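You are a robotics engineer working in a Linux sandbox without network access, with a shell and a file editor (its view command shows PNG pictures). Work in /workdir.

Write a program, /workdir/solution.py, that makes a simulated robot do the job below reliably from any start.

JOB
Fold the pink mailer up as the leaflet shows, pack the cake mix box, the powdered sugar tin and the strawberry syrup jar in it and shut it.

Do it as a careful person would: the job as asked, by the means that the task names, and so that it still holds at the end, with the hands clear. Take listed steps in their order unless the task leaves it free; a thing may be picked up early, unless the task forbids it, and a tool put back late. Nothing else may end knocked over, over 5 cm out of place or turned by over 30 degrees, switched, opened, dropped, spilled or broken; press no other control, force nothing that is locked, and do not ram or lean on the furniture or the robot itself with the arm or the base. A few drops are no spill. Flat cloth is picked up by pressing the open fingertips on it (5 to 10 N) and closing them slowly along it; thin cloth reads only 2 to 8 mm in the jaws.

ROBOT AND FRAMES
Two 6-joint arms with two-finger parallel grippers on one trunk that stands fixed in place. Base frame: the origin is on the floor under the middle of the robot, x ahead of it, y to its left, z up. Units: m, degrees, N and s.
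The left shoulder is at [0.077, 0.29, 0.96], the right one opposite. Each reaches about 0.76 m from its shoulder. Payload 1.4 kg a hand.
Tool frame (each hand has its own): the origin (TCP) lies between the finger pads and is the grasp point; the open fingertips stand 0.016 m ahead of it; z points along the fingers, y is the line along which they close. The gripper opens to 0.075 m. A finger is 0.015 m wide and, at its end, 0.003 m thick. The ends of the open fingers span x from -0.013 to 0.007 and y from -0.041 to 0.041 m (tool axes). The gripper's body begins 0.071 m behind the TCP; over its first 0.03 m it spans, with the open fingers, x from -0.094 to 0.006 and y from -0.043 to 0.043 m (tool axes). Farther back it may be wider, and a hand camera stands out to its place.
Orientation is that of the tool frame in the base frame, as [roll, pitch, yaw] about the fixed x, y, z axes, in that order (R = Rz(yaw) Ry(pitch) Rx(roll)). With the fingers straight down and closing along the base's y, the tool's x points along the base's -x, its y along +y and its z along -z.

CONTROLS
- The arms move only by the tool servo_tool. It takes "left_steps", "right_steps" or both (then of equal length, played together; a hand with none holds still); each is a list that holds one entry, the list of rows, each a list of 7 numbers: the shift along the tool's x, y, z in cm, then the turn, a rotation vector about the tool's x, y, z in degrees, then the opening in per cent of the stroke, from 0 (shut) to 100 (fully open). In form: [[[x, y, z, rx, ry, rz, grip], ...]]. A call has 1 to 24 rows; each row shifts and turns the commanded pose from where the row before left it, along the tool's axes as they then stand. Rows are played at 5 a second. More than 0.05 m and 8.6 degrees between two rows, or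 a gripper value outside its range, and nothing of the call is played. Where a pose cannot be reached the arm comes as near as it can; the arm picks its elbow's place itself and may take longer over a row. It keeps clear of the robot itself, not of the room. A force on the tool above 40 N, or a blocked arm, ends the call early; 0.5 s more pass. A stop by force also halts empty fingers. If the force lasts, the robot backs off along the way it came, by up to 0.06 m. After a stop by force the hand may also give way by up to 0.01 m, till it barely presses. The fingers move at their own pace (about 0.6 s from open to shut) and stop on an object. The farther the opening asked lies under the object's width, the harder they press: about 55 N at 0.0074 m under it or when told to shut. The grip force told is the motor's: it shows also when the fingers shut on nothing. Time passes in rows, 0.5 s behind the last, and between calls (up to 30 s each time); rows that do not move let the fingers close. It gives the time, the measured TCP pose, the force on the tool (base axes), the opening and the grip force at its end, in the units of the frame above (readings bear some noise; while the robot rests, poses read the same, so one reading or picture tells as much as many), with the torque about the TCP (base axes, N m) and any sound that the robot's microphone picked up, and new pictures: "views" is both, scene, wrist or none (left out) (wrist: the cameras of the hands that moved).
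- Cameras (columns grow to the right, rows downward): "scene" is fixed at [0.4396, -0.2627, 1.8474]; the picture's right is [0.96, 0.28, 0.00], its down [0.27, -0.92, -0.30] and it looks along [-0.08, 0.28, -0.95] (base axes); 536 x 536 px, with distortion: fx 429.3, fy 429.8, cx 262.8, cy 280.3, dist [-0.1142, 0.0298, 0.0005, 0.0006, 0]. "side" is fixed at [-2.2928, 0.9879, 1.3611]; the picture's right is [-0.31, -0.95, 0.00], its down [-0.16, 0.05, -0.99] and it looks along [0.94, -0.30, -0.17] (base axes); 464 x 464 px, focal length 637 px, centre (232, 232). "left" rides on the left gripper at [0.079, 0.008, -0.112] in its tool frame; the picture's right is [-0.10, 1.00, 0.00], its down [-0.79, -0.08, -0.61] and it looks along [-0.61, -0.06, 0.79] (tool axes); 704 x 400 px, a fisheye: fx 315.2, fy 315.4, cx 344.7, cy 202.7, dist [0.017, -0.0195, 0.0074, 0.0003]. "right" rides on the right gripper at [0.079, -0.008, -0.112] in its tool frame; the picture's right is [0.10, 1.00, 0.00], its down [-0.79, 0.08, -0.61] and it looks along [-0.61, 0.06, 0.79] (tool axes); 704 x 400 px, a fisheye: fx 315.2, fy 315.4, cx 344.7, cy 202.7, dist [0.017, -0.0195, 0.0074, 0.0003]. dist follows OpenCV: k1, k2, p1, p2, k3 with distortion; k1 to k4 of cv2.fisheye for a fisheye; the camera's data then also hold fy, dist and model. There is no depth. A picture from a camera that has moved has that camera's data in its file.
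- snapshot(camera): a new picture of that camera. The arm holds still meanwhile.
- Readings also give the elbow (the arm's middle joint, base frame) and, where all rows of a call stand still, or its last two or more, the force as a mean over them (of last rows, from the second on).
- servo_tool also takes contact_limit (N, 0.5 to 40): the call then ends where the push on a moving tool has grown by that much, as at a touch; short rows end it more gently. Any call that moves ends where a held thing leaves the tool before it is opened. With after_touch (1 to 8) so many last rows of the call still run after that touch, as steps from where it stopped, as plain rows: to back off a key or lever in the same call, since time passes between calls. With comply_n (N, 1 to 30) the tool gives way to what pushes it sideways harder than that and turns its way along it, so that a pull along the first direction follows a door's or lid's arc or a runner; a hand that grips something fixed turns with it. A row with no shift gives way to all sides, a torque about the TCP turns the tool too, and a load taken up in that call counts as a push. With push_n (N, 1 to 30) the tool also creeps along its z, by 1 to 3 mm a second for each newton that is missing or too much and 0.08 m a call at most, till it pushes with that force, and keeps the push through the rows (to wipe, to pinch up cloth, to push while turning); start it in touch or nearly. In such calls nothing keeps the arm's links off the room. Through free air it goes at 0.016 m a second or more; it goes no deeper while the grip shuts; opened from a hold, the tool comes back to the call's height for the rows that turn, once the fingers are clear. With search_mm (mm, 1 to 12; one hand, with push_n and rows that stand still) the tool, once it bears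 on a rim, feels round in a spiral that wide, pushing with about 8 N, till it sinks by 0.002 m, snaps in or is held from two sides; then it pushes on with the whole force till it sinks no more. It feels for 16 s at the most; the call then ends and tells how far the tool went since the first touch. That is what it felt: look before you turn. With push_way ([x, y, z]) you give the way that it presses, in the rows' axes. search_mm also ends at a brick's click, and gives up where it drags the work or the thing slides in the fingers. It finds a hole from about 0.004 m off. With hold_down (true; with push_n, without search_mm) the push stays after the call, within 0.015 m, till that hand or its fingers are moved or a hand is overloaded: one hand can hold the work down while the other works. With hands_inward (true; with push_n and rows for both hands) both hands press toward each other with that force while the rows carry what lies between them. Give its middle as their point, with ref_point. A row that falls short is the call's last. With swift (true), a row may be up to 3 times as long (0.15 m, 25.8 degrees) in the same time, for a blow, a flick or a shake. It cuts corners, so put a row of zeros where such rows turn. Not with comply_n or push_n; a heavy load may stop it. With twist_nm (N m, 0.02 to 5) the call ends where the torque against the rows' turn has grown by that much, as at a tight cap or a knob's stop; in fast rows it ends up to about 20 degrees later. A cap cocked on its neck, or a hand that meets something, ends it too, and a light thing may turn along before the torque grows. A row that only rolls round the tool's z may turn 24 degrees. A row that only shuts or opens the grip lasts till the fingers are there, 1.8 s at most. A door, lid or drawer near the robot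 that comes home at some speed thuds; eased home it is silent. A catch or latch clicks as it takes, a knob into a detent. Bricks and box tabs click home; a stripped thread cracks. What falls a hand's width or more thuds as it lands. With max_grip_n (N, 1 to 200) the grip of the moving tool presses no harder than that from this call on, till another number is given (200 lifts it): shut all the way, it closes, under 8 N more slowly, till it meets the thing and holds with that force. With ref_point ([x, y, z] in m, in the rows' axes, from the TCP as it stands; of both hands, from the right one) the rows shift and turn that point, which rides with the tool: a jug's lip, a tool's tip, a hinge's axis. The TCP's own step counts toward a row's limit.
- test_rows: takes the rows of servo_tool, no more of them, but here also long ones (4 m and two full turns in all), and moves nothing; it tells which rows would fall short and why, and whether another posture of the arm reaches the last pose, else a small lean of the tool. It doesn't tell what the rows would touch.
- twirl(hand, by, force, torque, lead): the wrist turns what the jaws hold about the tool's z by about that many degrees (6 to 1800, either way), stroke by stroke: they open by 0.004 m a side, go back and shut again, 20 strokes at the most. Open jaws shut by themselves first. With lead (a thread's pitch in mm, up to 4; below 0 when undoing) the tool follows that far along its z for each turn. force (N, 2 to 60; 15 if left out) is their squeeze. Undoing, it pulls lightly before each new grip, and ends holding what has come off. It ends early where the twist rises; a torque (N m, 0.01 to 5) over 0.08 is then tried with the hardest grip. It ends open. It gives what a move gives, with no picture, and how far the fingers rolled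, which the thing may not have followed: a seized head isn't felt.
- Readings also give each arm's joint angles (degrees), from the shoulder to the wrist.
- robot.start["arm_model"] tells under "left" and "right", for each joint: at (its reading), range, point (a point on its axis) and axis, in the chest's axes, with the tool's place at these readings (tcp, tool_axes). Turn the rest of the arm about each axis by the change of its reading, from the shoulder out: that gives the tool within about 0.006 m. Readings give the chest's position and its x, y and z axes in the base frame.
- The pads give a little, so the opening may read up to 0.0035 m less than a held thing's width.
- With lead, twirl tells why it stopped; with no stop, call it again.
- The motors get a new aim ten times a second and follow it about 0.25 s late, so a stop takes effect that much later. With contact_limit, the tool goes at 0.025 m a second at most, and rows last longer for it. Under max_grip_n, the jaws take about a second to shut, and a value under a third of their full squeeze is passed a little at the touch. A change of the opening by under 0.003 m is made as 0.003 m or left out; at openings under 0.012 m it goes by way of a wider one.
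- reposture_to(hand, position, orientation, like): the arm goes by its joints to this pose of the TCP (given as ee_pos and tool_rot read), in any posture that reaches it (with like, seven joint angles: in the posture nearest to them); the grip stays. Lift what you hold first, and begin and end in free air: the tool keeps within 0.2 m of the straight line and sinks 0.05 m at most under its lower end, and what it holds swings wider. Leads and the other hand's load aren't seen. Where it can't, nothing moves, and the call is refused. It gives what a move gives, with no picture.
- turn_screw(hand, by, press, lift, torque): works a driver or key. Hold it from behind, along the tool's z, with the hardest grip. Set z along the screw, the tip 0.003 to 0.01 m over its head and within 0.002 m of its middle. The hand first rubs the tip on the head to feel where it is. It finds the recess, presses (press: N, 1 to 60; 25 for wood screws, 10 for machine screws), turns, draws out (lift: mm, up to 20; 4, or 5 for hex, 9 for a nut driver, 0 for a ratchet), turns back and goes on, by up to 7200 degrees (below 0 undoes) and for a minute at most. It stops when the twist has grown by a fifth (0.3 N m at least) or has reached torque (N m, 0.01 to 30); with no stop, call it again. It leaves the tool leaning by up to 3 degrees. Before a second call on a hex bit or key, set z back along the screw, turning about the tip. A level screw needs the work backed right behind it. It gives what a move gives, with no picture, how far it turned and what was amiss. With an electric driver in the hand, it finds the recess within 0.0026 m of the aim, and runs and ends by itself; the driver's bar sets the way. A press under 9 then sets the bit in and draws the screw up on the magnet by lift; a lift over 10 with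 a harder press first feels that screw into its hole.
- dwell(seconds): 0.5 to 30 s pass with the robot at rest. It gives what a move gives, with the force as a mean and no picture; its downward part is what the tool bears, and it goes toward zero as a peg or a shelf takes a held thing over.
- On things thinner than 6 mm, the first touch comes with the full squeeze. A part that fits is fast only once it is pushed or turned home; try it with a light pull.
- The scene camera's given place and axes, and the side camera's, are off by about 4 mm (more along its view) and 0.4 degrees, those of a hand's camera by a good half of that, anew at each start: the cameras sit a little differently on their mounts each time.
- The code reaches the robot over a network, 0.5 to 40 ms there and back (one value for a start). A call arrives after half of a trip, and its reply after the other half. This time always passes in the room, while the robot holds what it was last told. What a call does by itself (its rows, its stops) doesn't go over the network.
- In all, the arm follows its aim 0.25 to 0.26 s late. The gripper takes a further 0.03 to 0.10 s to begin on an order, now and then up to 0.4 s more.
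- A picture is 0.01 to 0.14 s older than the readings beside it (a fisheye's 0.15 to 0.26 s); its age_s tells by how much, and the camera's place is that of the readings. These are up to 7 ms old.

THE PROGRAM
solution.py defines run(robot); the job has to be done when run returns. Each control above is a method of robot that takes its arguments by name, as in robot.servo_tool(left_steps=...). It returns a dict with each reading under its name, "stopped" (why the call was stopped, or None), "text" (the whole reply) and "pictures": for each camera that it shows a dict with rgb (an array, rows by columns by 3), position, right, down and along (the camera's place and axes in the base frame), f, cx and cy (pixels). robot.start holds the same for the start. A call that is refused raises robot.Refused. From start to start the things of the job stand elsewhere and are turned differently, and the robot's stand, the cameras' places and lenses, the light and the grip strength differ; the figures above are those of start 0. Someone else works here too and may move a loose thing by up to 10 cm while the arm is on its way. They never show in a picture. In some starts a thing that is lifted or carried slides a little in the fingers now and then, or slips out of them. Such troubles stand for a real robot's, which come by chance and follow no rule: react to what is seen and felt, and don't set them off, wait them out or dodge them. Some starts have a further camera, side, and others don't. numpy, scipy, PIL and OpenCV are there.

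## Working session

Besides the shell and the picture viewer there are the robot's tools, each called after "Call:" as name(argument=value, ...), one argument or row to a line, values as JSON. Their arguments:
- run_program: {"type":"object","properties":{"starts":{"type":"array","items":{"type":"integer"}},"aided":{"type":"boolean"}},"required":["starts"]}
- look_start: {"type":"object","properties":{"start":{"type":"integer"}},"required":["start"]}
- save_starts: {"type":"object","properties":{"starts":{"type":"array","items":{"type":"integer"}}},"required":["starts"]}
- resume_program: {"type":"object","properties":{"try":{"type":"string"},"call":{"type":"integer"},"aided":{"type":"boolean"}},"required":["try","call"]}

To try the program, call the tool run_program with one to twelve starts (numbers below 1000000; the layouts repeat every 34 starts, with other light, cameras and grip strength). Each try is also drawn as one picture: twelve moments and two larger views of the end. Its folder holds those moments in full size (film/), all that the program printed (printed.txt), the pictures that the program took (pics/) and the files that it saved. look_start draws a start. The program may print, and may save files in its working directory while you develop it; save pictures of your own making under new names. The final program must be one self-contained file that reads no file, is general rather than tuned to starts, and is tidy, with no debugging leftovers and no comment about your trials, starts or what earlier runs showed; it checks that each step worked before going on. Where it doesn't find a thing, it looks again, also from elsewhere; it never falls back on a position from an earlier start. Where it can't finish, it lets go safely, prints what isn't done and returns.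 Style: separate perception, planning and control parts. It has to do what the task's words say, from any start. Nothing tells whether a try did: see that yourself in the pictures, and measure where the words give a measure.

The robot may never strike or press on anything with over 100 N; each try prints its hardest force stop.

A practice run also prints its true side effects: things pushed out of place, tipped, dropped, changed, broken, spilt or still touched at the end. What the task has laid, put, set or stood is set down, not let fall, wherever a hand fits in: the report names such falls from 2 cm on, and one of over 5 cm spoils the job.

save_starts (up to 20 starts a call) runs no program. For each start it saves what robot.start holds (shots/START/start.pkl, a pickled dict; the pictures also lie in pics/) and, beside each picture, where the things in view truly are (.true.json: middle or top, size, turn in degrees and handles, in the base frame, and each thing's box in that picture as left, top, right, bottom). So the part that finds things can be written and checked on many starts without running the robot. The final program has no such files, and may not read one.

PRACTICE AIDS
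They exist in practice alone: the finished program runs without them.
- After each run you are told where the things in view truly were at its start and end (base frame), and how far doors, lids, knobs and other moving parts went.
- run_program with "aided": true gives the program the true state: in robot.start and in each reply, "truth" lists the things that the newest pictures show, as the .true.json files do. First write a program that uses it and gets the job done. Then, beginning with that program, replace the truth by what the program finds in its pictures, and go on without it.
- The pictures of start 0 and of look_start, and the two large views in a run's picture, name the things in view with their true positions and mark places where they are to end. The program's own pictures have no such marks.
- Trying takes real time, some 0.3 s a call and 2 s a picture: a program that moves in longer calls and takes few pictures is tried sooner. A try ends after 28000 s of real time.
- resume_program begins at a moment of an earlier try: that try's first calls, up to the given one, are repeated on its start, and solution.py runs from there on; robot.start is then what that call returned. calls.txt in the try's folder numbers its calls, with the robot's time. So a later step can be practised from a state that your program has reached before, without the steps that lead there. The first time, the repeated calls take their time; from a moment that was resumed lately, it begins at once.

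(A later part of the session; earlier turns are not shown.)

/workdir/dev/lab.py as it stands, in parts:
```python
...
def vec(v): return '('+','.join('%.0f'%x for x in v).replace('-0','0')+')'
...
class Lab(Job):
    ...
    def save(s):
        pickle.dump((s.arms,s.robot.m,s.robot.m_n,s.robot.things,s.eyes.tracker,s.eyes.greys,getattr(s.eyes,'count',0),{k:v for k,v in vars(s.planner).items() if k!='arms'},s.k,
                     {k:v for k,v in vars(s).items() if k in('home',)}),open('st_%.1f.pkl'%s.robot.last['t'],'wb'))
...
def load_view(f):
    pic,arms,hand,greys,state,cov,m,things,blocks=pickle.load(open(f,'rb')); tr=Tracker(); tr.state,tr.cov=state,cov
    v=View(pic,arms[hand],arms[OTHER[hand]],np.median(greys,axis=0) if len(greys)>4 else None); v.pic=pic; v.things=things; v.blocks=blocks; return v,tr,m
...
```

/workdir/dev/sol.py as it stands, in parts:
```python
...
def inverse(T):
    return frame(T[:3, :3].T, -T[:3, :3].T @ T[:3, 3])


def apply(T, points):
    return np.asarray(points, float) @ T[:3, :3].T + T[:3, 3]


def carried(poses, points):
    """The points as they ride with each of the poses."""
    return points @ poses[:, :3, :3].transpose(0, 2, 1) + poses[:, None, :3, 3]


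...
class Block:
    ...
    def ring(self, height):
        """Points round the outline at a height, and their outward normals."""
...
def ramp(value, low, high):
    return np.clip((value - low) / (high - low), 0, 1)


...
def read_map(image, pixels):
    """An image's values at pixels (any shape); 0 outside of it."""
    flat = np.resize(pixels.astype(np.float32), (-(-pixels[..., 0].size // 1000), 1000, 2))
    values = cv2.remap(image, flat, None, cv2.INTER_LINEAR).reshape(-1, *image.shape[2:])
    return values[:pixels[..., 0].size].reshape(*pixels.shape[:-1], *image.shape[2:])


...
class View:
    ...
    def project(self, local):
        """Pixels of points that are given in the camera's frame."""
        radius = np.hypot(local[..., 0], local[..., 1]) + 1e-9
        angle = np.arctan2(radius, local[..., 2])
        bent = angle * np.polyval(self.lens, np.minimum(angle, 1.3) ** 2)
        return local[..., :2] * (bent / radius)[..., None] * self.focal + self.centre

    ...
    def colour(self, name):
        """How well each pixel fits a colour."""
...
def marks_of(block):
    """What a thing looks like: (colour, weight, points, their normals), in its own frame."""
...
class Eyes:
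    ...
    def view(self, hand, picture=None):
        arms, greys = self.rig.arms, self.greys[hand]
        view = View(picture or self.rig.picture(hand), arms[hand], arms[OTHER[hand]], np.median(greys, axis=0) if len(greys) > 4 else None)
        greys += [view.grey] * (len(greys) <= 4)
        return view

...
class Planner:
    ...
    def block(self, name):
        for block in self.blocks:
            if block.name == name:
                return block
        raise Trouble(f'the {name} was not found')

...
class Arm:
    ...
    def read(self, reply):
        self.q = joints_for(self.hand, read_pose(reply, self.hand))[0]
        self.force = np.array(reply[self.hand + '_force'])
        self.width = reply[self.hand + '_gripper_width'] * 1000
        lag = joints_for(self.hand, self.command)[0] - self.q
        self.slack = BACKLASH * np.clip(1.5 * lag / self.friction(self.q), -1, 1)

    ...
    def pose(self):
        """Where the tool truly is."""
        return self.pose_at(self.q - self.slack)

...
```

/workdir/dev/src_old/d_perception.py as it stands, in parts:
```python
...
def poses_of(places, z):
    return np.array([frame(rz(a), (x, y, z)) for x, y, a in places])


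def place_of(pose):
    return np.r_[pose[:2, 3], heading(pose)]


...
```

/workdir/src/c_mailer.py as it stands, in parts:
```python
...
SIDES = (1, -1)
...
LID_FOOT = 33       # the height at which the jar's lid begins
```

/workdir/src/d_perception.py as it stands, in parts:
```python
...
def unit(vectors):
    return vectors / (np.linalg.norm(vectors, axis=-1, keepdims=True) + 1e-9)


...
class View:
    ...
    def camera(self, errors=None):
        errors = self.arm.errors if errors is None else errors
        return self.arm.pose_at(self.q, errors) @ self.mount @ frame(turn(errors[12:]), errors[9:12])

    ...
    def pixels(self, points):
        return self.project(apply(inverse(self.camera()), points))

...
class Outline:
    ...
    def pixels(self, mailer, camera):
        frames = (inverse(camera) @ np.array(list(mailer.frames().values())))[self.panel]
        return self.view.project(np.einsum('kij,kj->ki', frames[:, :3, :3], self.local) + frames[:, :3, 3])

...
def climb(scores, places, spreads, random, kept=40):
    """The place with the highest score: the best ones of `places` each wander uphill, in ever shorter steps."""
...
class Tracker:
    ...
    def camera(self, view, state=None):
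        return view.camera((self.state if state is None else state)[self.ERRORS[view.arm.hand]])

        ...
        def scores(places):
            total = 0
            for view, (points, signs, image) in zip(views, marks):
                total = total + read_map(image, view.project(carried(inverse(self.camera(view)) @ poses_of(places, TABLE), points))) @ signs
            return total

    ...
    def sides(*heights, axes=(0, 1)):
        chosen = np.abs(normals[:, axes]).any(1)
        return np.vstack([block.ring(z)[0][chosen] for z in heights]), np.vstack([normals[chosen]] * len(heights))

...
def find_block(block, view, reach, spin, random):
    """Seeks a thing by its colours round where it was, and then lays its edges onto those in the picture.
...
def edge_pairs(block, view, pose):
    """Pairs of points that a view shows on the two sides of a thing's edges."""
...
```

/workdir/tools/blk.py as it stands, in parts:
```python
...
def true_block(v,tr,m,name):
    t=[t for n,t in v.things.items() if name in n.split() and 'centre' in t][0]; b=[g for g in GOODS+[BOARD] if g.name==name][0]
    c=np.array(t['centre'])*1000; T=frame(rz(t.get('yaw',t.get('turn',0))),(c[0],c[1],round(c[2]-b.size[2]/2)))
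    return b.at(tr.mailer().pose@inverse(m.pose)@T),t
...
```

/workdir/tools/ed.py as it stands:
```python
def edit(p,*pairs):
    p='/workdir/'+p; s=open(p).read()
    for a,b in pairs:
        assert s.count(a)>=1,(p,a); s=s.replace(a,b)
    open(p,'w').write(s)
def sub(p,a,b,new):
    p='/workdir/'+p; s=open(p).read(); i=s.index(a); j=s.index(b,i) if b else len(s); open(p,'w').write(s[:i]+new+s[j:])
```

```bash
cd /workdir && sed -n '1,125p' src/d_perception.py; sed -n '340,462p' src/d_perception.py; sed -n '85,125p' src/c_mailer.py; cat tools/blk.py
```

```text
# ---------------------------------------------------------------------------------------------
# Perception: pictures
# ---------------------------------------------------------------------------------------------

def ramp(value, low, high):
    return np.clip((value - low) / (high - low), 0, 1)


def unit(vectors):
    return vectors / (np.linalg.norm(vectors, axis=-1, keepdims=True) + 1e-9)


def read_map(image, pixels):
    """An image's values at pixels (any shape); 0 outside of it."""
    flat = np.resize(pixels.astype(np.float32), (-(-pixels[..., 0].size // 1000), 1000, 2))
    values = cv2.remap(image, flat, None, cv2.INTER_LINEAR).reshape(-1, *image.shape[2:])
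    return values[:pixels[..., 0].size].reshape(*pixels.shape[:-1], *image.shape[2:])


def find_grey(tints, start=None):
    """The tint (log of red and of blue over green) of the grey table and walls."""
    if start is None:
        magenta = tints @ (1, 0.8)
        start = np.median(tints[magenta < np.percentile(magenta, 40)], axis=0)
    for _ in range(3):
        near = np.linalg.norm(tints - start, axis=1) < 0.06
        if near.mean() > 0.03:
            start = np.median(tints[near], axis=0)
    return start


# Against the table's grey: the hue, how widely it varies, and the range of the saturation.
COLOURS = {'white': (0, 1e3, -1, .06), 'blue': (218, 16, .13, .5), 'cream': (66, 16, .15, .28), 'wood': (64, 5.5, .4, .7),
           'gold': (74.5, 4, .55, 1.1), 'red': (7, 13, .48, 3)}


class View:
    """A picture from a hand's camera, with the arm's readings and the maps that are made from it."""

    def __init__(self, picture, arm, other, grey=None):
        self.arm, self.q, self.width = arm, arm.q - arm.slack, arm.width
        u, _, vt = np.linalg.svd(np.array([picture[axis] for axis in ('right', 'down', 'along')]).T)
        self.mount = inverse(forward(arm.hand, arm.q)) @ frame(u @ vt, 1000 * np.array(picture['position']))
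        self.focal, self.centre = np.array([picture['f'], picture['fy']]), np.array([picture['cx'], picture['cy']])
        self.lens = np.r_[np.array(picture['dist'])[::-1], 1]
        rgb = cv2.GaussianBlur(picture['rgb'].astype(np.float32), (0, 0), 0.8) + 2
        self.free = self._unhidden(rgb.shape[:2], other)
        shown = (rgb[self.free > 0] if self.free.mean() > 0.02 else rgb.reshape(-1, 3))[::7]
        level = np.percentile(shown.max(-1), 80)
        bright = shown[shown[:, 1] >= 0.4 * np.percentile(shown[:, 1], 80)]
        self.grey = find_grey(np.log(bright[:, ::2] / bright[:, 1:2]), grey)
        self.rgb = rgb / (level * np.exp([self.grey[0], 0, self.grey[1]])).astype(np.float32)
        red, green, blue = self.rgb.transpose(2, 0, 1)
        magenta = np.maximum(red - green + 0.8 * (blue - green), 0)
        self.pink = ramp(magenta / (red + 0.15), 0.07, 0.19) * ramp(blue / green, 0.92, 1.0) * ramp(red / green, 3.2, 2.4)
        self.contrast = magenta / np.maximum(cv2.dilate(magenta, np.ones((9, 9))), 0.08)

    def _unhidden(self, shape, other):
        """1 where the picture shows the room, 0 where the lens ends or the robot is in the way."""
        free = np.zeros(shape, np.float32)
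        cv2.circle(free, (shape[1] // 2, shape[0] // 2), shape[1] // 2 - 12, 1, -1)
        for arm in (self.arm, other):
            for part in np.split(hand_points(arm.width), [len(FINGER), 2 * len(FINGER)]) + [arm.load]:
                self._blank(free, apply(arm.pose(), part))
        body = balls(links(other.hand, other.q + other.offsets), other.width) + other.base_error
        local = apply(inverse(self.camera()), np.vstack([body, PLATE[:, :3]]))
        for centre, far, radius in zip(self.project(local), np.linalg.norm(local, axis=1), np.r_[RADII, PLATE[:, 3]]):
            cv2.circle(free, tuple(centre.astype(int).tolist()), int(self.focal[0] * (radius + 6) / far), 0, -1)
        return free

    def _blank(self, free, points):
        local = apply(inverse(self.camera()), points)
        if (local[:, 2] > 0).any():
            hull = cv2.convexHull(self.project(local[local[:, 2] > 0]).astype(np.int32))
            cv2.fillConvexPoly(free, hull, 0)
            cv2.polylines(free, [hull], True, 0, 24)

    def without(self, mailer):
        """The same view, with the mailer blanked out."""
        view = copy(self)
        view.free = self.free.copy()
        for k, F in enumerate(mailer.frames().values()):
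            view._blank(view.free, apply(F, RIM_POINT[RIM_PANEL == k]))
        return view

    def camera(self, errors=None):
        errors = self.arm.errors if errors is None else errors
        return self.arm.pose_at(self.q, errors) @ self.mount @ frame(turn(errors[12:]), errors[9:12])

    def project(self, local):
        """Pixels of points that are given in the camera's frame."""
        radius = np.hypot(local[..., 0], local[..., 1]) + 1e-9
        angle = np.arctan2(radius, local[..., 2])
        bent = angle * np.polyval(self.lens, np.minimum(angle, 1.3) ** 2)
        return local[..., :2] * (bent / radius)[..., None] * self.focal + self.centre

    def pixels(self, points):
        return self.project(apply(inverse(self.camera()), points))

    def colour(self, name):
        """How well each pixel fits a colour."""
        if name == 'pink':
            return self.pink * self.free
        hue, spread, least, most = COLOURS[name]
        red, blue = np.log(self.rgb[..., ::2] / self.rgb[..., 1:2]).transpose(2, 0, 1)
        off, saturation = wrap(np.degrees(np.arctan2(-blue, red)) - hue), np.hypot(red, blue)
        return (np.exp(-0.5 * (off / spread) ** 2) * ramp(saturation, least - 0.4 * abs(least), least) *
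                ramp(saturation, 1.2 * most + 0.04, most) * self.free)


# ---------------------------------------------------------------------------------------------
# Perception: the mailer and the arms' errors
# ---------------------------------------------------------------------------------------------

def _rim(spacing=6):
    """Points along the panels' outlines: panel, place, direction, and whether the card is cut there."""
    rows = []
    for k, (name, panel) in enumerate(PANELS.items()):
        joined = [np.float32(p.outline) for n, p in PANELS.items() if p.parent == name or n == panel.parent]
        corners = np.array(panel.outline, float)
        corners = corners if cv2.contourArea(np.float32(corners), True) > 0 else corners[::-1]
        for a, b in zip(corners, np.roll(corners, -1, 0)):
            count, along = int(np.linalg.norm(b - a) / spacing - 0.4), unit(b - a)
            for point in np.linspace(a, b, count + 2)[1:-1]:
                beyond = tuple(point + (along[1], -along[0]))
        if count > 30 and share > 0.62:
            self.state, self.cov = state, after
            return True
        return False

    def support(self, views, panels=None, state=None):
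        """How many points of these panels' rims show where they should, and how many should."""
        found = np.concatenate([self.outline(view, panels, state).found() for view in views])
        return found.sum(), len(found)

    def scan(self, views, name, state):
        """The angle of a crease at which most of its panels' edges show, all else being as in `state`.
        Edges that other panels account for tell nothing."""
        k, panels, angles = 2 + NAMES.index(name), family(name), np.arange(-80, 181, 3.)
        scores = -0.12 * np.minimum(np.abs(angles - self.state[k]), 25) - 0.02 * np.abs(angles - self.state[k])
        for view in views:
            frames, camera = np.array(list(self.mailer(state).frames().values())), self.camera(view, state)
            others = view.project(apply(inverse(camera), rim_points(frames)[~np.isin(RIM_PANEL, panels)]))
            for i, angle in enumerate(angles):
                outline = self.outline(view, panels, np.r_[state[:k], angle, state[k + 1:]])
                found = outline.found()
                scores[i] += 0.6 * (cdist(outline.at[found], others).min(1) > 6).sum() - 0.4 * (~found).sum()
        return angles[np.argmax(scores)]

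    def search(self, views, reach, spin):
        """The state in which the mailer best covers what is pink, up to `reach` and `spin` from where it was."""
        mailer = self.mailer()
        frames = np.array(list(mailer.frames().values()))
        grid = np.array(list(product(range(-300, 301, 24), range(-180, 381, 24), [0])), float)
        card = np.vstack([apply(F, grid[outside(grid, lines) < -4]) for F, lines in zip(frames, EDGES)])
        table = apply(mailer.pose, grid)
        table = table[cdist(table, card).min(1) < 60]
        marks = []
        for view in views:
            bare = np.isinf(cast(frames, self.camera(view)[:3, 3], table).min(0))
            signs = np.r_[np.ones(len(card)), -np.ones(bare.sum()) * 0.7]
            marks.append((apply(inverse(mailer.pose), np.vstack([card, table[bare]])), signs,
                          cv2.blur((2 * view.pink - 1) * view.free, (7, 7))))

        def scores(places):
            total = 0
            for view, (points, signs, image) in zip(views, marks):
                total = total + read_map(image, view.project(carried(inverse(self.camera(view)) @ poses_of(places, TABLE), points))) @ signs
            return total

        places = self.state[:3] + self.random.uniform(-1, 1, (int(8 * reach + 25 * spin), 3)) * (reach, reach, spin)
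        return np.r_[climb(scores, places, np.outer((25, 15, 8, 4), (1, 1, 0.3)), self.random), self.state[3:]]


# ---------------------------------------------------------------------------------------------
# Perception: the goods, their board and the leaflet
# ---------------------------------------------------------------------------------------------

def marks_of(block):
    """What a thing looks like: (colour, weight, points, their normals), in its own frame."""
    x, y, height = block.size
    top = np.array(list(product(np.linspace(-.4, .4, 5) * x, np.linspace(-.4, .4, 7) * y, [height])))
    top = top[outside(top, block.edges) < -4]
    rim, normals = block.ring(height)
    around, up = rim + 8 * normals, np.array([[0, 0, 1.]])

    def sides(*heights, axes=(0, 1)):
        chosen = np.abs(normals[:, axes]).any(1)
        return np.vstack([block.ring(z)[0][chosen] for z in heights]), np.vstack([normals[chosen]] * len(heights))

    def printed(xs, ys):
        return apply(SHEET, list(product(xs, ys, [0]))), SHEET[None, :3, 2]

    return {'leaflet': [('pink', 1.3, *printed(np.add.outer((-135, 0, 135), (-35, 0, 35)).ravel(), (42, 68))),
                        ('pink', 1, *printed((-135, 0, 135), (135, 155, 230))),
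                        ('pink', -1.5, *printed((-290, -250, -205, -68, 68, 205, 250, 290), (40, 70, 145, 230))),
                        ('pink', -1.5, *printed(range(-180, 181, 45), (-45, -15, 8, 103)))],
            'board': [('wood', 1.4, top, up), ('wood', 1, rim - 8 * normals, up), ('wood', -1.2, around, up)],
            'tin': [('white', 0.5, top, up), ('blue', 0.4, rim - 1.5 * normals, up), ('white', -0.2, around, up), ('blue', 2, *sides(6, 14, 22))],
            'jar': [('gold', 1, top, up), ('gold', -0.8, around, up), ('red', 0.7, *sides(29)), ('gold', -1, *sides(5, 20))],
            'cake': [('cream', 1, top[top[:, 0] < 12], up), ('red', 0.6, top[top[:, 0] > 12], up),
                     ('cream', -0.5, around, up), ('cream', -0.3, top[top[:, 0] > 14], up), ('red', 0.5, *sides(6, 22, axes=[0]))]}[block.name]


def find_block(block, view, reach, spin, random):
    """Seeks a thing by its colours round where it was, and then lays its edges onto those in the picture.
    Gives the thing, and how well the view shows it there (about 1 if in full)."""
    z, marks, camera = block.pose[2, 3], marks_of(block), inverse(view.camera())
    maps = {name: cv2.blur(view.colour(name), (3, 3)) for name in {m[0] for m in marks}}

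    def likeness(places):
        poses, score, full = camera @ poses_of(places, z), 0, 0
        for name, weight, points, normals in marks:
            local = carried(poses, points)
            facing = ramp(((carried(poses, points + normals) - local) * unit(local)).sum(-1), -0.1, -0.35)
            score = score + weight * (read_map(maps[name], view.project(local)) * facing).mean(1)
            full = full + max(weight, 0) * facing.mean(1)
        return score / np.maximum(full, 0.8)

    scale = np.array([1, 1, 0 if block.round else 1])
    count = int(np.clip(300 + 60 * reach ** 2 / block.size[0] ** 2 * (1 if block.round else 1 + spin / 30), 0, 6000))
    places = place_of(block.pose) + random.uniform(-1, 1, (count, 3)) * (reach, reach, spin) * scale
    places[::2, 2] += 180 * (block.name == 'cake')
    place = climb(likeness, places, np.outer((.3, .12, .05), (block.size[0], block.size[0], 60) * scale), random, 16)
    quality = likeness([place])[0]
    if block.name != 'leaflet' and quality > 0.2:
        image, (one, other) = np.log(view.rgb + 0.08), edge_pairs(block, view, poses_of([place], z)[0])

        def sharpness(places):
            a, b = (view.project(carried(camera @ poses_of(places, z), points)) for points in (one, other))
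            step = np.linalg.norm(read_map(image, a) - read_map(image, b), axis=-1)
            return (step / (step + 0.5) * read_map(view.free, a) * read_map(view.free, b)).mean(1) + 0.3 * likeness(places)

        place = climb(sharpness, place + random.normal(0, 2.5, (150, 3)) * scale, np.outer((1, .5, .25), scale), random, 4)
    return block.at(poses_of([place], z)[0]), quality


def edge_pairs(block, view, pose):
    """Pairs of points that a view shows on the two sides of a thing's edges."""
    eye = apply(inverse(pose), view.camera()[:3, 3])
    pairs = []
    for height in [block.size[2], 0] + [LID_FOOT] * (block.name == 'jar'):
        points, normals = block.ring(height)
        rays = points - eye
        across = unit(np.cross(np.cross(normals, (0, 0, 1)), rays)) * 1.3 * np.linalg.norm(rays, axis=1)[:, None] / view.focal[0]
        shown = ((normals * unit(rays)).sum(1) < -0.1) | (height == block.size[2])
        pairs.append(np.array([points + across, points - across])[:, shown])
    return np.concatenate(pairs, axis=1)
        return frames

    def crease(self, name):
        """A frame under a crease, fixed to the parent panel: x along it, the flat panel toward -y."""
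        p = PANELS[name]
        return self.frames()[p.parent] @ frame(rz(p.outward + 90), (*p.crease, 0))


class Block:
    """An upright box or cylinder; its frame lies in the middle of its foot."""

    def __init__(self, name, pose, size, round_=False):
        self.name, self.pose, self.size, self.round = name, pose, np.array(size, float), round_
        turns = np.arange(0, 360, 30)
        self.outline = self.size[:2] / 2 * (np.c_[cos(turns), sin(turns)] if round_ else [(1, 1), (-1, 1), (-1, -1), (1, -1)])
        self.edges = edge_lines(self.outline)
        self.packed = None      # its pose in the mailer's frame, once it is in there

    def at(self, pose):
        return Block(self.name, pose, self.size, self.round)

    def corners(self):
        return apply(self.pose, [(x, y, z) for z in (0, self.size[2]) for x, y in self.outline])

    def ring(self, height):
        """Points round the outline at a height, and their outward normals."""
        if self.round:
            turns = np.arange(0, 360, 12)
            normals = np.c_[cos(turns), sin(turns), 0 * turns]
            return normals * self.size / 2 + (0, 0, height), normals
        points = np.vstack([np.linspace(a, b, int(np.sqrt(np.linalg.norm(b - a))) + 2)[1:-1]
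                            for a, b in zip(self.outline, np.roll(self.outline, -1, 0))])
        normals = np.trunc(points / self.size[:2] * 2.001)
        return np.c_[points, np.full(len(points), height)], np.c_[normals, np.zeros(len(points))]


BOARD = Block('board', shift(560, -200, TABLE), (260, 160, 12))
GOODS = [Block('cake', np.eye(4), (54, 105, 28)), Block('tin', np.eye(4), (55, 55, 28), True), Block('jar', np.eye(4), (45, 45, 43), True)]
LEAFLET = Block('leaflet', frame(rz(-70), (750, 350, TABLE)), (424, 170, 265))
SHEET = frame(rx(60), (0, -85, 0))      # the leaflet's face, in its frame
LID_FOOT = 33       # the height at which the jar's lid begins
# blk.py RUN:TAG:NAME ... : crops round a good, with the outline that find_block gives
import sys; sys.path[:0]=['/workdir/dev','/workdir/tools']
from lab import *
def true_block(v,tr,m,name):
    t=[t for n,t in v.things.items() if name in n.split() and 'centre' in t][0]; b=[g for g in GOODS+[BOARD] if g.name==name][0]
    c=np.array(t['centre'])*1000; T=frame(rz(t.get('yaw',t.get('turn',0))),(c[0],c[1],round(c[2]-b.size[2]/2)))
    return b.at(tr.mailer().pose@inverse(m.pose)@T),t
def wire(im,v,b,col,k=2,o=(0,0)):
    P=(v.pixels(b.corners())-o+.5)*k-.5; n=len(P)//2
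    for part in (P[:n],P[n:]): cv2.polylines(im,[np.int32(part*8)],True,col,1,cv2.LINE_AA,3)
if __name__=='__main__':
  ims=[]
  for a in sys.argv[1:]:
    d,tag,name=a.split(':'); f=glob.glob('/workdir/runs/%s/v_%s*.pkl'%(d,tag))[0]; v,tr,m=load_view(f); im=v.pic['rgb'].copy()
    b,t=true_block(v,tr,m,name); r,q=find_block(b,v,20,90,tr.random); print(a,t.keys() if not ims else '','%.2f'%q,vec(place_of(r.pose)-place_of(b.pose)))
    u=v.pixels(b.pose[:3,3]+(0,0,14)).astype(int); x,y=np.clip(u[0]-110,0,704-220),np.clip(u[1]-100,0,400-200)
    im=cv2.resize(im[y:y+200,x:x+220],None,fx=2,fy=2,interpolation=cv2.INTER_CUBIC); wire(im,v,r,(255,255,0),2,(x,y)); ims.append(im)
    if name!='board':
      for nm,w,p,n in marks_of(r):
        if w>0:
          loc=carried(inverse(v.camera())@r.pose[None],p)[0]; fc=((carried(inverse(v.camera())@r.pose[None],p+n)[0]-loc)*unit(loc)).sum(-1)<-.15; c=read_map(v.rgb,v.project(loc))[fc]
          if len(c): print('   ',nm,np.round(np.median(np.log(c[:,::2]/c[:,1:2]),0),2).tolist(),np.round(np.median(c,0),2).tolist(),end='')
      print()
  ims+=[0*ims[0]]*(-len(ims)%3)
  Image.fromarray(np.vstack([np.hstack(ims[k:k+3]) for k in range(0,len(ims),3)])).save('/workdir/v/m.png')
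```

```bash
cd /workdir && grep "find jar" runs/084_start125/log.txt | tr '\n' ';' | cut -c1-1500; OMP_NUM_THREADS=1 python3 tools/blk.py 084_start119:100:jar 084_start119:102:jar 084_start119:104:jar 084_start119:106:jar 084_start119:101:jar 084_start119:109:jar 2>&1 | cut -c1-200
```

```text
   find jar 008r 0.85 (775,-255,-31) d(-25,1);   find jar 018r 0.85 (780,-256,-31) d(-20,0);   find jar 019r 0.90 (790,-256,-31) d(-10,0);   find jar 075r 0.89 (785,-257,-31) d(-15,-1);   find jar 089r 0.65 (754,-260,-31) d(-46,-4);   find jar 090r 0.53 (761,-248,-31) d(-39,8);   find jar 091r 0.88 (775,-257,-31) d(-25,-1);   find jar 093r 0.88 (780,-260,-32) d(-20,-4);   find jar 094r 0.90 (782,-257,-32) d(-18,-1);   find jar 096r 0.88 (723,-274,-31) d(-14,-1);   find jar 097r 0.91 (719,-274,-31) d(-18,-1);   find jar 098r 0.86 (721,-277,-31) d(-16,-4);   find jar 099r 0.89 (728,-275,-31) d(-23,-2);   find jar 100r 0.64 (721,-266,-31) d(-30,7);   find jar 101r 0.88 (729,-273,-31) d(-25,-1);   find jar 102r 0.79 (732,-281,-31) d(-22,-9);   find jar 103r 0.89 (738,-276,-31) d(-23,-4);   find jar 104r 0.67 (733,-263,-31) d(-28,9);   find jar 105r 0.91 (742,-272,-31) d(-19,0);   find jar 106r 0.82 (738,-278,-31) d(-23,-6);   find jar 107r 0.89 (747,-273,-31) d(-24,1);   find jar 108r 0.78 (746,-268,-31) d(-25,6);   find jar 109r 0.88 (753,-273,-31) d(-24,0);   find jar 110r 0.65 (747,-285,-31) d(-30,-12);   find jar 111r 0.89 (752,-277,-31) d(-25,-4);
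084_start119:100:jar dict_keys(['name', 'centre', 'size', 'yaw', 'tilt', 'foot_top_z']) 0.76 (-19,-14,0)
    gold [0.20000000298023224, -0.6800000071525574] [0.7400000095367432, 0.6100000143051147, 0.3100000023841858]    red [0.550000011920929, -0.44999998807907104] [0.3499999940395355, 0.200000002980232
084_start119:102:jar  0.62 (-6,-12,0)
    gold [0.2199999988079071, -0.6200000047683716] [0.8700000047683716, 0.699999988079071, 0.3799999952316284]    red [0.5099999904632568, -0.07999999821186066] [0.3799999952316284, 0.2300000041723251
084_start119:104:jar  0.58 (-8,-11,0)
    gold [0.2199999988079071, -0.6000000238418579] [0.8700000047683716, 0.699999988079071, 0.3799999952316284]    red [0.5, -0.09000000357627869] [0.3799999952316284, 0.2199999988079071, 0.21999999880
084_start119:106:jar  0.88 (-4,4,0)
    gold [0.20000000298023224, -0.7099999785423279] [0.699999988079071, 0.5799999833106995, 0.2800000011920929]    red [0.5299999713897705, -0.03999999910593033] [0.3700000047683716, 0.219999998807907
084_start119:101:jar  0.84 (-3,-5,0)
    gold [0.20999999344348907, -0.75] [0.8500000238418579, 0.6800000071525574, 0.3199999928474426]    red [0.7599999904632568, -0.1899999976158142] [0.4399999976158142, 0.2199999988079071, 0.189999997
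084_start119:109:jar  0.92 (0,5,0)
    gold [0.20999999344348907, -0.7699999809265137] [0.8100000023841858, 0.6600000262260437, 0.30000001192092896]    red [0.7599999904632568, -0.11999999731779099] [0.4099999964237213, 0.2000000029802
```

View /workdir/v/m.png

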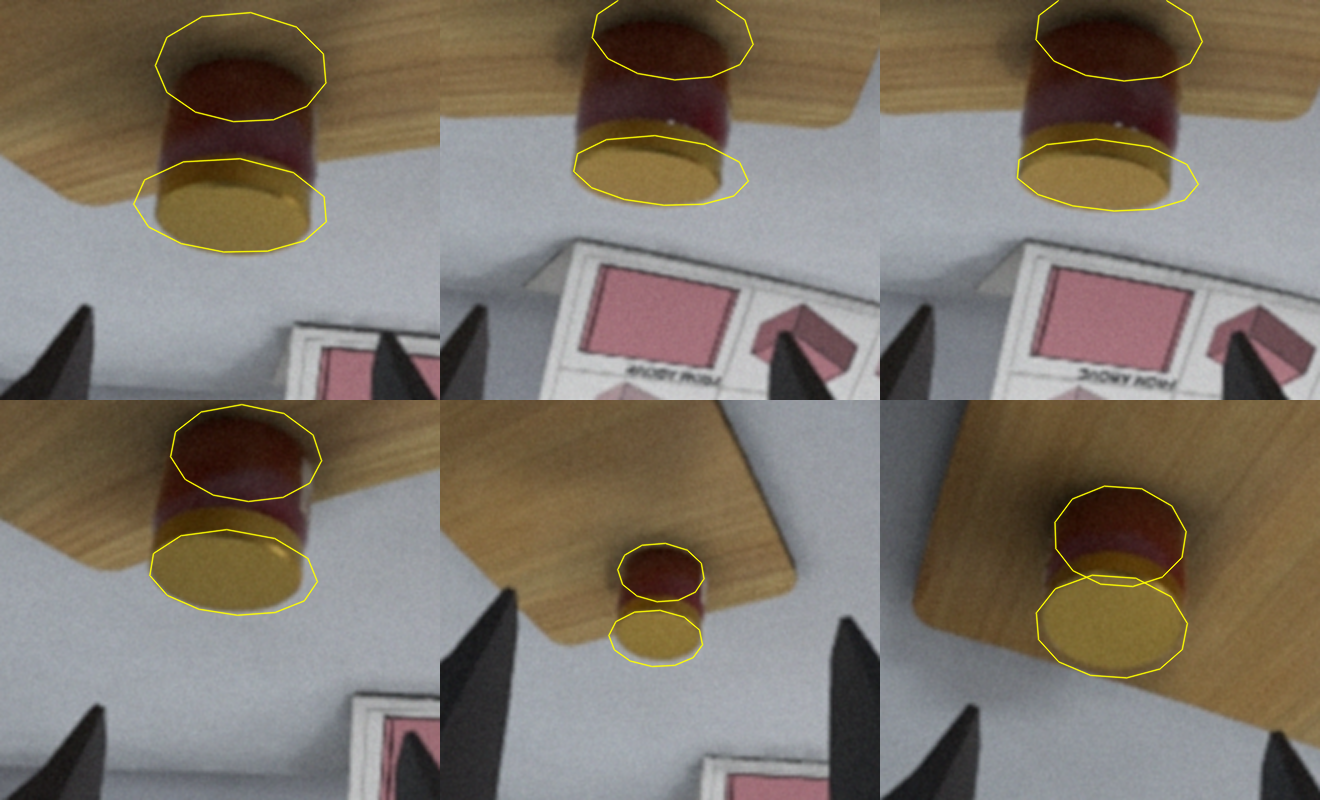

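```bash
cd /workdir && cp -r src /tmp/src_084 && PYTHONPATH=tools python3 - <<'E'
from ed import *
edit('src/c_mailer.py',
("            return normals * self.size / 2 + (0, 0, height), normals\n",
 "            return normals * (self.size / 2 - LID_STEP * (height > LID_FOOT)) + (0, 0, height), normals\n"),
("LID_FOOT = 33       # the height at which the jar's lid begins","LID_FOOT, LID_STEP = 33, 1.5    # the height at which the jar's lid begins, and by how much its radius is less"))
edit('src/d_perception.py',
("            'jar': [('gold', 1, top, up), ('gold', -0.8, around, up), ('red', 0.7, *sides(29)), ('gold', -1, *sides(5, 20))],",
 "            'jar': [('gold', 0.7, top, up), ('gold', 0.3, rim - 3 * normals, up), ('gold', -0.8, rim + 5 * normals, unit(up - normals)),\n"
 "                    ('gold', 0.3, *sides(37)), ('red', 0.7, *sides(6, 28)), ('gold', -1, *sides(5, 20, 29))],"),
("""    pairs = []
    for height in [block.size[2], 0] + [LID_FOOT] * (block.name == 'jar'):""",
"""    pairs = []
    if block.round:
        flanks = np.array([side * unit(np.cross(eye, (0, 0, 1))) for side in SIDES]).repeat(8, 0)
        points = flanks * block.size[0] / 2 + np.outer(np.tile(np.linspace(5, 25, 8), 2), (0, 0, 1))
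        pairs.append([points + way * flanks * 1.3 * np.linalg.norm(eye) / view.focal[0] for way in SIDES])
    for height in [block.size[2], 0] + [LID_FOOT] * (block.name == 'jar'):"""))
E
cat > /tmp/jar.py <<'E'
import sys; sys.path[:0]=['/workdir/dev','/workdir/tools']
from blk import *
import re
name=sys.argv[1]
for d in sorted(glob.glob('/workdir/runs/084*')):
    o=[]
    for tag,q,x,y,dx,dy in re.findall(r'find %s (\w+) ([\d.]+) \((-?\d+),(-?\d+),\S+ d\((-?\d+),(-?\d+)\)'%name,open(d+'/log.txt').read())[:12]:
        v,tr,m=load_view(d+'/v_%s.pkl'%tag); b,t=true_block(v,tr,m,name)
        b.pose[:2,3]=float(x),float(y); b.pose[2,3]=min((740,743,752),key=lambda z:abs(z-b.pose[2,3]))
        r,qq=find_block(b,v,25,90,tr.random); e=r.pose[:2,3]-np.array([float(x),float(y)])+(float(dx),float(dy))
        c=v.camera()[:3,3]-r.pose[:3,3]; el=np.degrees(np.arcsin(c[2]/np.linalg.norm(c)))
        o.append('[%.0f° %s(%s,%s)>%.2f%s]'%(el,q,dx,dy,qq,vec(e)))
    print(d[-3:],*o)
E
OMP_NUM_THREADS=1 python3 /tmp/jar.py jar
```

```text
102 [44° 0.85(-5,15)>0.70(2,16)] [45° 0.86(1,16)>0.00(8,4)] [53° 0.92(6,12)>0.82(7,11)] [48° 0.86(-1,17)>0.73(-2,16)]
111 [31° 0.87(-22,-5)>0.68(-16,1)] [28° 0.87(-18,-3)>0.00(-11,-15)] [42° 0.40(-47,-76)>0.02(-18,-20)] [35° 0.47(-13,14)>0.39(-11,10)] [40° 0.89(-9,5)>0.72(-9,5)] [33° 0.09(-59,-62)>0.05(-32,11)] [26° 0.78(-8,2)>0.60(-8,3)]
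114 [62° 0.91(-14,-5)>0.67(-9,-2)] [64° 0.91(-10,-6)>0.00(-3,-18)] [50° 0.94(-11,-11)>0.83(-11,-11)]
117 [43° 0.87(-12,7)>0.74(-19,8)] [47° 0.87(-10,8)>0.00(-3,-4)] [54° 0.93(-6,0)>0.81(-7,0)]
119 [31° 0.83(-12,16)>0.66(-5,10)] [25° 0.83(-8,19)>0.00(-1,7)] [39° 0.69(-8,5)>0.51(-8,2)] [39° 0.51(-5,8)>0.36(-6,16)] [35° 0.84(-8,11)>0.70(-10,10)] [41° 0.83(-5,10)>0.63(-5,9)] [46° 0.88(-4,10)>0.74(-6,10)] [45° 0.86(-4,8)>0.72(-4,8)] [40° 0.76(-24,-5)>0.59(-16,-3)] [43° 0.85(-6,3)>0.69(-9,3)] [34° 0.59(-9,-4)>0.45(-7,0)] [44° 0.86(-6,8)>0.73(-7,8)]
125 [30° 0.85(-25,1)>0.64(-32,-4)] [27° 0.85(-20,0)>0.00(-13,-12)] [37° 0.90(-10,0)>0.72(-12,-1)] [37° 0.89(-15,-1)>0.71(-16,-2)] [25° 0.65(-46,-4)>0.44(-47,-4)] [29° 0.53(-39,8)>0.37(-32,8)] [34° 0.88(-25,-1)>0.68(-26,-1)] [33° 0.88(-20,-4)>0.68(-21,-4)] [34° 0.90(-18,-1)>0.71(-18,-1)] [39° 0.88(-14,-1)>0.70(-15,-1)] [35° 0.91(-18,-1)>0.72(-18,-1)] [41° 0.86(-16,-4)>0.70(-17,1)]
126 [42° 0.85(-14,-7)>0.75(-9,-8)] [38° 0.85(-9,-5)>0.00(-2,-17)] [53° 0.92(-7,-6)>0.80(-7,-7)] [54° 0.90(-6,-6)>0.78(-6,-6)] [46° 0.89(-9,-6)>0.77(-9,-6)] [56° 0.84(-4,-7)>0.73(-6,-9)] [43° 0.74(-4,-4)>0.11(-8,-7)]
127 [43° 0.87(1,6)>0.74(0,4)] [37° 0.87(3,7)>0.00(10,-5)] [39° 0.86(10,-1)>0.66(10,-1)] [48° 0.90(7,10)>0.75(5,8)] [52° 0.88(3,9)>0.77(1,8)] [45° 0.91(6,7)>0.79(5,6)] [51° 0.92(8,8)>0.78(6,8)] [44° 0.76(1,4)>0.10(-4,1)]
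130 [42° 0.86(-8,13)>0.72(-10,12)] [55° 0.86(-4,18)>0.01(-26,83)] [50° 0.92(2,19)>0.79(0,20)] [51° 0.93(2,22)>0.80(2,21)] [45° 0.90(0,20)>0.77(-1,20)] [54° 0.65(0,24)>0.54(1,22)] [34° 0.81(-2,19)>0.72(-1,19)] [54° 0.86(1,24)>0.74(1,22)] [41° 0.50(-14,15)>0.05(-8,14)]
132 [39° 0.87(-9,-2)>0.76(-6,-1)] [39° 0.87(-7,-2)>0.00(-28,-13)] [45° 0.64(-10,-8)>0.51(-3,-4)] [45° 0.58(-7,-6)>0.50(-7,-6)] [45° 0.90(-6,-4)>0.79(-6,-5)] [51° 0.90(-4,-4)>0.78(-5,-4)] [42° 0.91(-6,0)>0.16(-9,-5)]
```

```bash
cd /workdir && grep -n -A16 "^def climb" src/*.py | cut -d- -f3- | cut -c1-170; grep -n -A10 "^def poses_of" src/*.py | cut -d- -f3-; grep -n "find tin" runs/084_start126/log.txt | tail -8; cat > /tmp/mk.py <<'E'
import sys; sys.path[:0]=['/workdir/dev','/workdir/tools']
from blk import *
for a in sys.argv[1:]:
    d,tag,name=a.split(':'); v,tr,m=load_view(glob.glob('/workdir/runs/%s/v_%s*.pkl'%(d,tag))[0]); b,t=true_block(v,tr,m,name)
    r,q=find_block(b,v,30,90,tr.random); P=inverse(v.camera())@r.pose[None]; o=[]
    for nm,w,p,n in marks_of(r):
        loc=carried(P,p); fc=ramp(((carried(P,p+n)-loc)*unit(loc)).sum(-1),-.1,-.35); c=read_map(cv2.blur(v.colour(nm),(3,3)),v.project(loc))
        o.append('%s%+.1f:%.2f'%(nm[0],w,(c*fc).sum()/max(fc.sum(),1e-6)))
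    print(a,'%.2f'%q,*o)
E
OMP_NUM_THREADS=1 python3 /tmp/mk.py 084_start119:{100,101,102,106,109}:jar 084_start125:{089,091}:jar 084_start126:019:jar 084_start130:019:jar
```

```text
src/d_perception.py:230:def climb(scores, places, spreads, random, kept=40):
    """The place with the highest score: the best ones of `places` each wander uphill, in ever shorter steps."""
    places = places[np.argsort(-scores(places))[:kept]]
    for spread in spreads:
        tried = places[:, None] + random.normal(0, 1, (len(places), 20, 3)) * spread * (np.arange(20) > 0)[:, None]
        values = scores(tried.reshape(-1, 3)).reshape(-1, 20)
        places = tried[np.arange(len(tried)), values.argmax(1)]
    return places[values.max(1).argmax()]


def family(name):
    """Indices of a panel and of all that hang on it."""
    return [NAMES.index(name)] + [k for child, p in PANELS.items() if p.parent == name for k in family(child)]


ARM_DOUBT = np.r_[np.radians([3.5] * 6), [15] * 3, [1.8] * 3, [.25] * 3]
ARM_DRIFT = np.r_[np.radians([.03, .05, .05, .08, .08, .08]), [.15] * 3, [.02] * 3, [.005] * 3]
src/a_geometry.py:95:def poses_of(places, z):
    """Upright poses at a height, for places that are given as (x, y, heading)."""
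    return np.array([frame(rz(a), (x, y, z)) for x, y, a in places])


def place_of(pose):
    return np.r_[pose[:2, 3], heading(pose)]


def heading(T):
    return np.degrees(np.arctan2(T[1, 0], T[0, 0]))
154:   find tin 086r 0.75 (668,-201,-16) d(-8,-8)
163:   find tin 092r 0.79 (669,-202,-16) d(-7,-9)
165:   find tin 093r 0.79 (665,-198,-16) d(-11,-5)
170:   find tin 096r 0.40 (408,-1,10) d(-11,-4)
171:   find tin 097r 0.39 (408,-1,10) d(-11,-4)
173:   find tin 098l 0.42 (408,-1,10) d(-11,-4)
174:   find tin 099l 0.37 (408,-1,10) d(-11,-4)
175:   find tin 100l 0.33 (408,-1,10) d(-11,-4)
084_start119:100:jar 0.59 g+0.7:0.81 g+0.3:0.45 g-0.8:0.00 g+0.3:0.38 r+0.7:0.24 g-1.0:0.01
084_start119:101:jar 0.69 g+0.7:0.86 g+0.3:0.56 g-0.8:0.01 g+0.3:0.18 r+0.7:0.31 g-1.0:0.00
084_start119:102:jar 0.45 g+0.7:0.41 g+0.3:0.35 g-0.8:0.00 g+0.3:0.33 r+0.7:0.34 g-1.0:0.01
084_start119:106:jar 0.76 g+0.7:0.96 g+0.3:0.88 g-0.8:0.01 g+0.3:0.19 r+0.7:0.26 g-1.0:0.00
084_start119:109:jar 0.77 g+0.7:0.95 g+0.3:0.82 g-0.8:0.02 g+0.3:0.08 r+0.7:0.41 g-1.0:0.00
084_start125:089:jar 0.44 g+0.7:0.61 g+0.3:0.42 g-0.8:0.04 g+0.3:-0.00 r+0.7:0.30 g-1.0:0.02
084_start125:091:jar 0.68 g+0.7:0.89 g+0.3:0.62 g-0.8:-0.00 g+0.3:0.02 r+0.7:0.36 g-1.0:0.01
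084_start126:019:jar 0.80 g+0.7:0.97 g+0.3:0.94 g-0.8:0.03 g+0.3:0.42 r+0.7:0.35 g-1.0:0.00
084_start130:019:jar 0.79 g+0.7:0.98 g+0.3:0.93 g-0.8:0.03 g+0.3:0.36 r+0.7:0.32 g-1.0:0.00
```

```bash
cd /workdir && PYTHONPATH=tools python3 - <<'E'
from ed import *
edit('src/d_perception.py',
("            'jar': [('gold', 0.7, top, up), ('gold', 0.3, rim - 3 * normals, up), ('gold', -0.8, rim + 5 * normals, unit(up - normals)),\n"
 "                    ('gold', 0.3, *sides(37)), ('red', 0.7, *sides(6, 28)), ('gold', -1, *sides(5, 20, 29))],",
 "            'jar': [('gold', 1, top, up), ('gold', -0.8, rim + 6 * normals, unit(up - normals)), ('red', 0.7, *sides(29)), ('gold', -1, *sides(5, 20))],"),
("(len(places), 20, 3)) * spread","(len(places), 20, len(spread))) * spread"),
("scores(tried.reshape(-1, 3))","scores(tried.reshape(-1, len(spread)))"))
sub('src/d_perception.py','def find_block(','def edge_pairs(','''def find_block(block, view, reach, spin, random, rise=0):
    """Seeks a thing by its colours round where it was, and then lays its edges onto those in the picture; for that,
    it may lie about `rise` higher or lower. Gives the thing, and how well the view shows it there (about 1 if in full)."""
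    z, marks, camera, eye = block.pose[2, 3], marks_of(block), inverse(view.camera()), view.camera()[:3, 3]
    maps = {name: cv2.blur(view.colour(name), (3, 3)) for name in {m[0] for m in marks}}

    def posed(places):
        """Poses for places (x, y, heading) that go on along the line of sight till they are higher by their fourth number."""
        poses = poses_of(places[:, :3], z)
        rays = eye - poses[:, :3, 3] - (0, 0, block.size[2] / 2)
        poses[:, :3, 3] += rays * places[:, 3:] / rays[:, 2:]
        return poses

    def likeness(places):
        poses, score, full = camera @ posed(places), 0, 0
        for name, weight, points, normals in marks:
            local = carried(poses, points)
            facing = ramp(((carried(poses, points + normals) - local) * unit(local)).sum(-1), -0.1, -0.35)
            score = score + weight * (read_map(maps[name], view.project(local)) * facing).mean(1)
            full = full + max(weight, 0) * facing.mean(1)
        return score / np.maximum(full, 0.8)

    scale = np.array([1, 1, 0 if block.round else 1, 0])
    count = int(np.clip(300 + 60 * reach ** 2 / block.size[0] ** 2 * (1 if block.round else 1 + spin / 30), 0, 6000))
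    places = np.r_[place_of(block.pose), 0] + random.uniform(-1, 1, (count, 4)) * (reach, reach, spin, 0) * scale
    places[::2, 2] += 180 * (block.name == 'cake')
    place = climb(likeness, places, np.outer((.3, .12, .05), (block.size[0], block.size[0], 60, 0) * scale), random, 16)
    quality = likeness(place[None])[0]
    if block.name != 'leaflet' and quality > 0.2:
        image, (one, other) = np.log(view.rgb + 0.08), edge_pairs(block, view, posed(place[None])[0])

        def sharpness(places):
            a, b = (view.project(carried(camera @ posed(places), points)) for points in (one, other))
            step = np.linalg.norm(read_map(image, a) - read_map(image, b), axis=-1)
            return ((step / (step + 0.5) * read_map(view.free, a) * read_map(view.free, b)).mean(1) + 0.3 * likeness(places) -
                    0.004 * (places[:, 3] / max(rise, 1)) ** 2)

        scale = scale + (0, 0, 0, rise / 3)
        place = climb(sharpness, place + random.normal(0, 3, (600, 4)) * scale, np.outer((1.5, .8, .4, .25), scale), random, 8)
    return block.at(posed(place[None])[0]), quality


''')
E
grep -n -A12 "^def sub" tools/ed.py; grep -n -B1 -A3 "^def edge_pairs" src/d_perception.py
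cat > /tmp/jar.py <<'E'
import sys; sys.path[:0]=['/workdir/dev','/workdir/tools']
from blk import *
import re
ims=[]
for name in sys.argv[1:]:
  for d in sorted(glob.glob('/workdir/runs/084*')):
    o=[]
    for tag,q,x,y,dx,dy in re.findall(r'(?:fetch|pack)[LR] %s.*\n(?:REAL.*\n)?.*find %s (\w+) ([\d.]+) \((-?\d+),(-?\d+),\S+ d\((-?\d+),(-?\d+)\)'%(name,name),open(d+'/log.txt').read())[:6]:
        v,tr,m=load_view(d+'/v_%s.pkl'%tag); b=[b for b in v.blocks if b.name==name][0]
        r,qq=find_block(b,v,20,8,tr.random,8); e=r.pose[:2,3]-np.array([float(x),float(y)])+(float(dx),float(dy)); e0=b.pose[:2,3]-np.array([float(x),float(y)])+(float(dx),float(dy))
        c=v.camera()[:3,3]-r.pose[:3,3]; el=np.degrees(np.arcsin(c[2]/np.linalg.norm(c)))
        o.append('[%s %.0f° %s %s(%s,%s)>%.2f%s z%+.0f]'%(tag,el,vec(e0),q,dx,dy,qq,vec(e),r.pose[2,3]-b.pose[2,3]))
        if name=='jar' and len(o)<5:
            u=v.pixels(r.pose[:3,3]+(0,0,20)).astype(int); x,y=np.clip(u[0]-70,0,704-140),np.clip(u[1]-70,0,400-140)
            im=cv2.resize(v.pic['rgb'][y:y+140,x:x+140],None,fx=2,fy=2,interpolation=cv2.INTER_CUBIC)
            for hh in (0,32.9,43): cv2.polylines(im,[np.int32(((v.pixels(apply(r.pose,r.ring(hh)[0]))-(x,y)+.5)*2-.5)*8)],True,(0,255,0),1,cv2.LINE_AA,3)
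            ims.append(im)
    if o: print(name,d[-3:],*o)
ims+=[0*ims[0]]*(-len(ims)%5)
Image.fromarray(np.vstack([np.hstack(ims[k:k+5]) for k in range(0,len(ims),5)])).save('/workdir/v/m.png')
E
OMP_NUM_THREADS=1 python3 /tmp/jar.py jar tin cake
```

```text
6:def sub(p,a,b,new):
7-    p='/workdir/'+p; s=open(p).read(); i=s.index(a); j=s.index(b,i) if b else len(s); open(p,'w').write(s[:i]+new+s[j:])
460-
461:def edge_pairs(block, view, pose):
462-    """Pairs of points that a view shows on the two sides of a thing's edges."""
463-    eye = apply(inverse(pose), view.camera()[:3, 3])
464-    pairs = []
jar 119 [100r 38° (-4,8) 0.76(-24,-5)>0.77(-2,16) z-13] [102r 33° (-6,3) 0.59(-9,-4)>0.59(3,17) z-8] [104r 33° (-6,8) 0.56(-12,-4)>0.55(1,17) z-8] [106r 40° (-5,10) 0.88(-6,9)>0.88(4,17) z-7] [109r 51° (-2,12) 0.92(0,14)>0.92(6,14) z-8]
jar 125 [090r 29° (-46,-4) 0.53(-39,8)>0.52(4,0) z-20] [098r 39° (-18,-1) 0.86(-16,-4)>0.86(2,3) z-10] [100r 30° (-23,-2) 0.64(-30,7)>0.64(-5,1) z-8] [102r 33° (-25,-1) 0.79(-22,-9)>0.79(3,3) z-10] [104r 31° (-23,-4) 0.67(-28,9)>0.66(-8,3) z-6] [106r 33° (-19,0) 0.82(-23,-6)>0.82(2,1) z-9]
jar 126 [088r 56° (-9,-6) 0.84(-4,-7)>0.84(-4,-2) z-8]
jar 127 [119r 51° (6,7) 0.92(8,8)>0.92(15,5) z-8]
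jar 130 [080r 54° (0,20) 0.65(0,24)>0.65(11,20) z-11] [082r 53° (-2,19) 0.86(1,24)>0.85(9,21) z-8]
jar 132 [075r 51° (-6,-4) 0.90(-4,-4)>0.89(0,-4) z-6]
tin 119 [088r 27° (-7,12) 0.71(-11,20)>0.71(1,20) z-4] [091r 37° (-9,12) 0.73(-8,9)>0.73(1,16) z-7]
tin 125 [085r 39° (-13,0) 0.74(-14,3)>0.74(-4,2) z-8]
tin 126 [093r 41° (-7,-9) 0.79(-11,-5)>0.80(-7,-6) z-3]
tin 127 [124r 41° (2,7) 0.81(1,6)>0.81(4,8) z-2]
tin 130 [087r 41° (1,25) 0.78(-2,26)>0.78(1,26) z-2]
tin 132 [085r 39° (-8,-5) 0.74(-10,-6)>0.74(-1,-3) z-7]
cake 119 [077r 38° (0,15) 0.86(-3,17)>0.86(1,16) z-4] [080r 60° (1,10) 0.90(-1,11)>0.90(0,12) z-2] [083r 50° (-1,8) 0.92(-1,9)>0.92(0,11) z-3]
cake 125 [077r 38° (-7,-1) 0.88(-13,-15)>0.89(-3,0) z-9] [080r 49° (-8,-1) 0.89(-5,0)>0.88(-3,3) z-4]
cake 127 [134l 36° (-2,11) 0.89(-5,10)>0.88(1,11) z-5] [137l 47° (-10,10) 0.87(-8,10)>0.87(-2,8) z-4]
cake 130 [097r 29° (3,25) 0.88(-2,16)>0.88(8,28) z-4] [100r 43° (0,20) 0.85(4,23)>0.86(5,23) z-1]
cake 132 [080r 45° (-8,-4) 0.83(-12,-7)>0.83(-4,-4) z-5]
```

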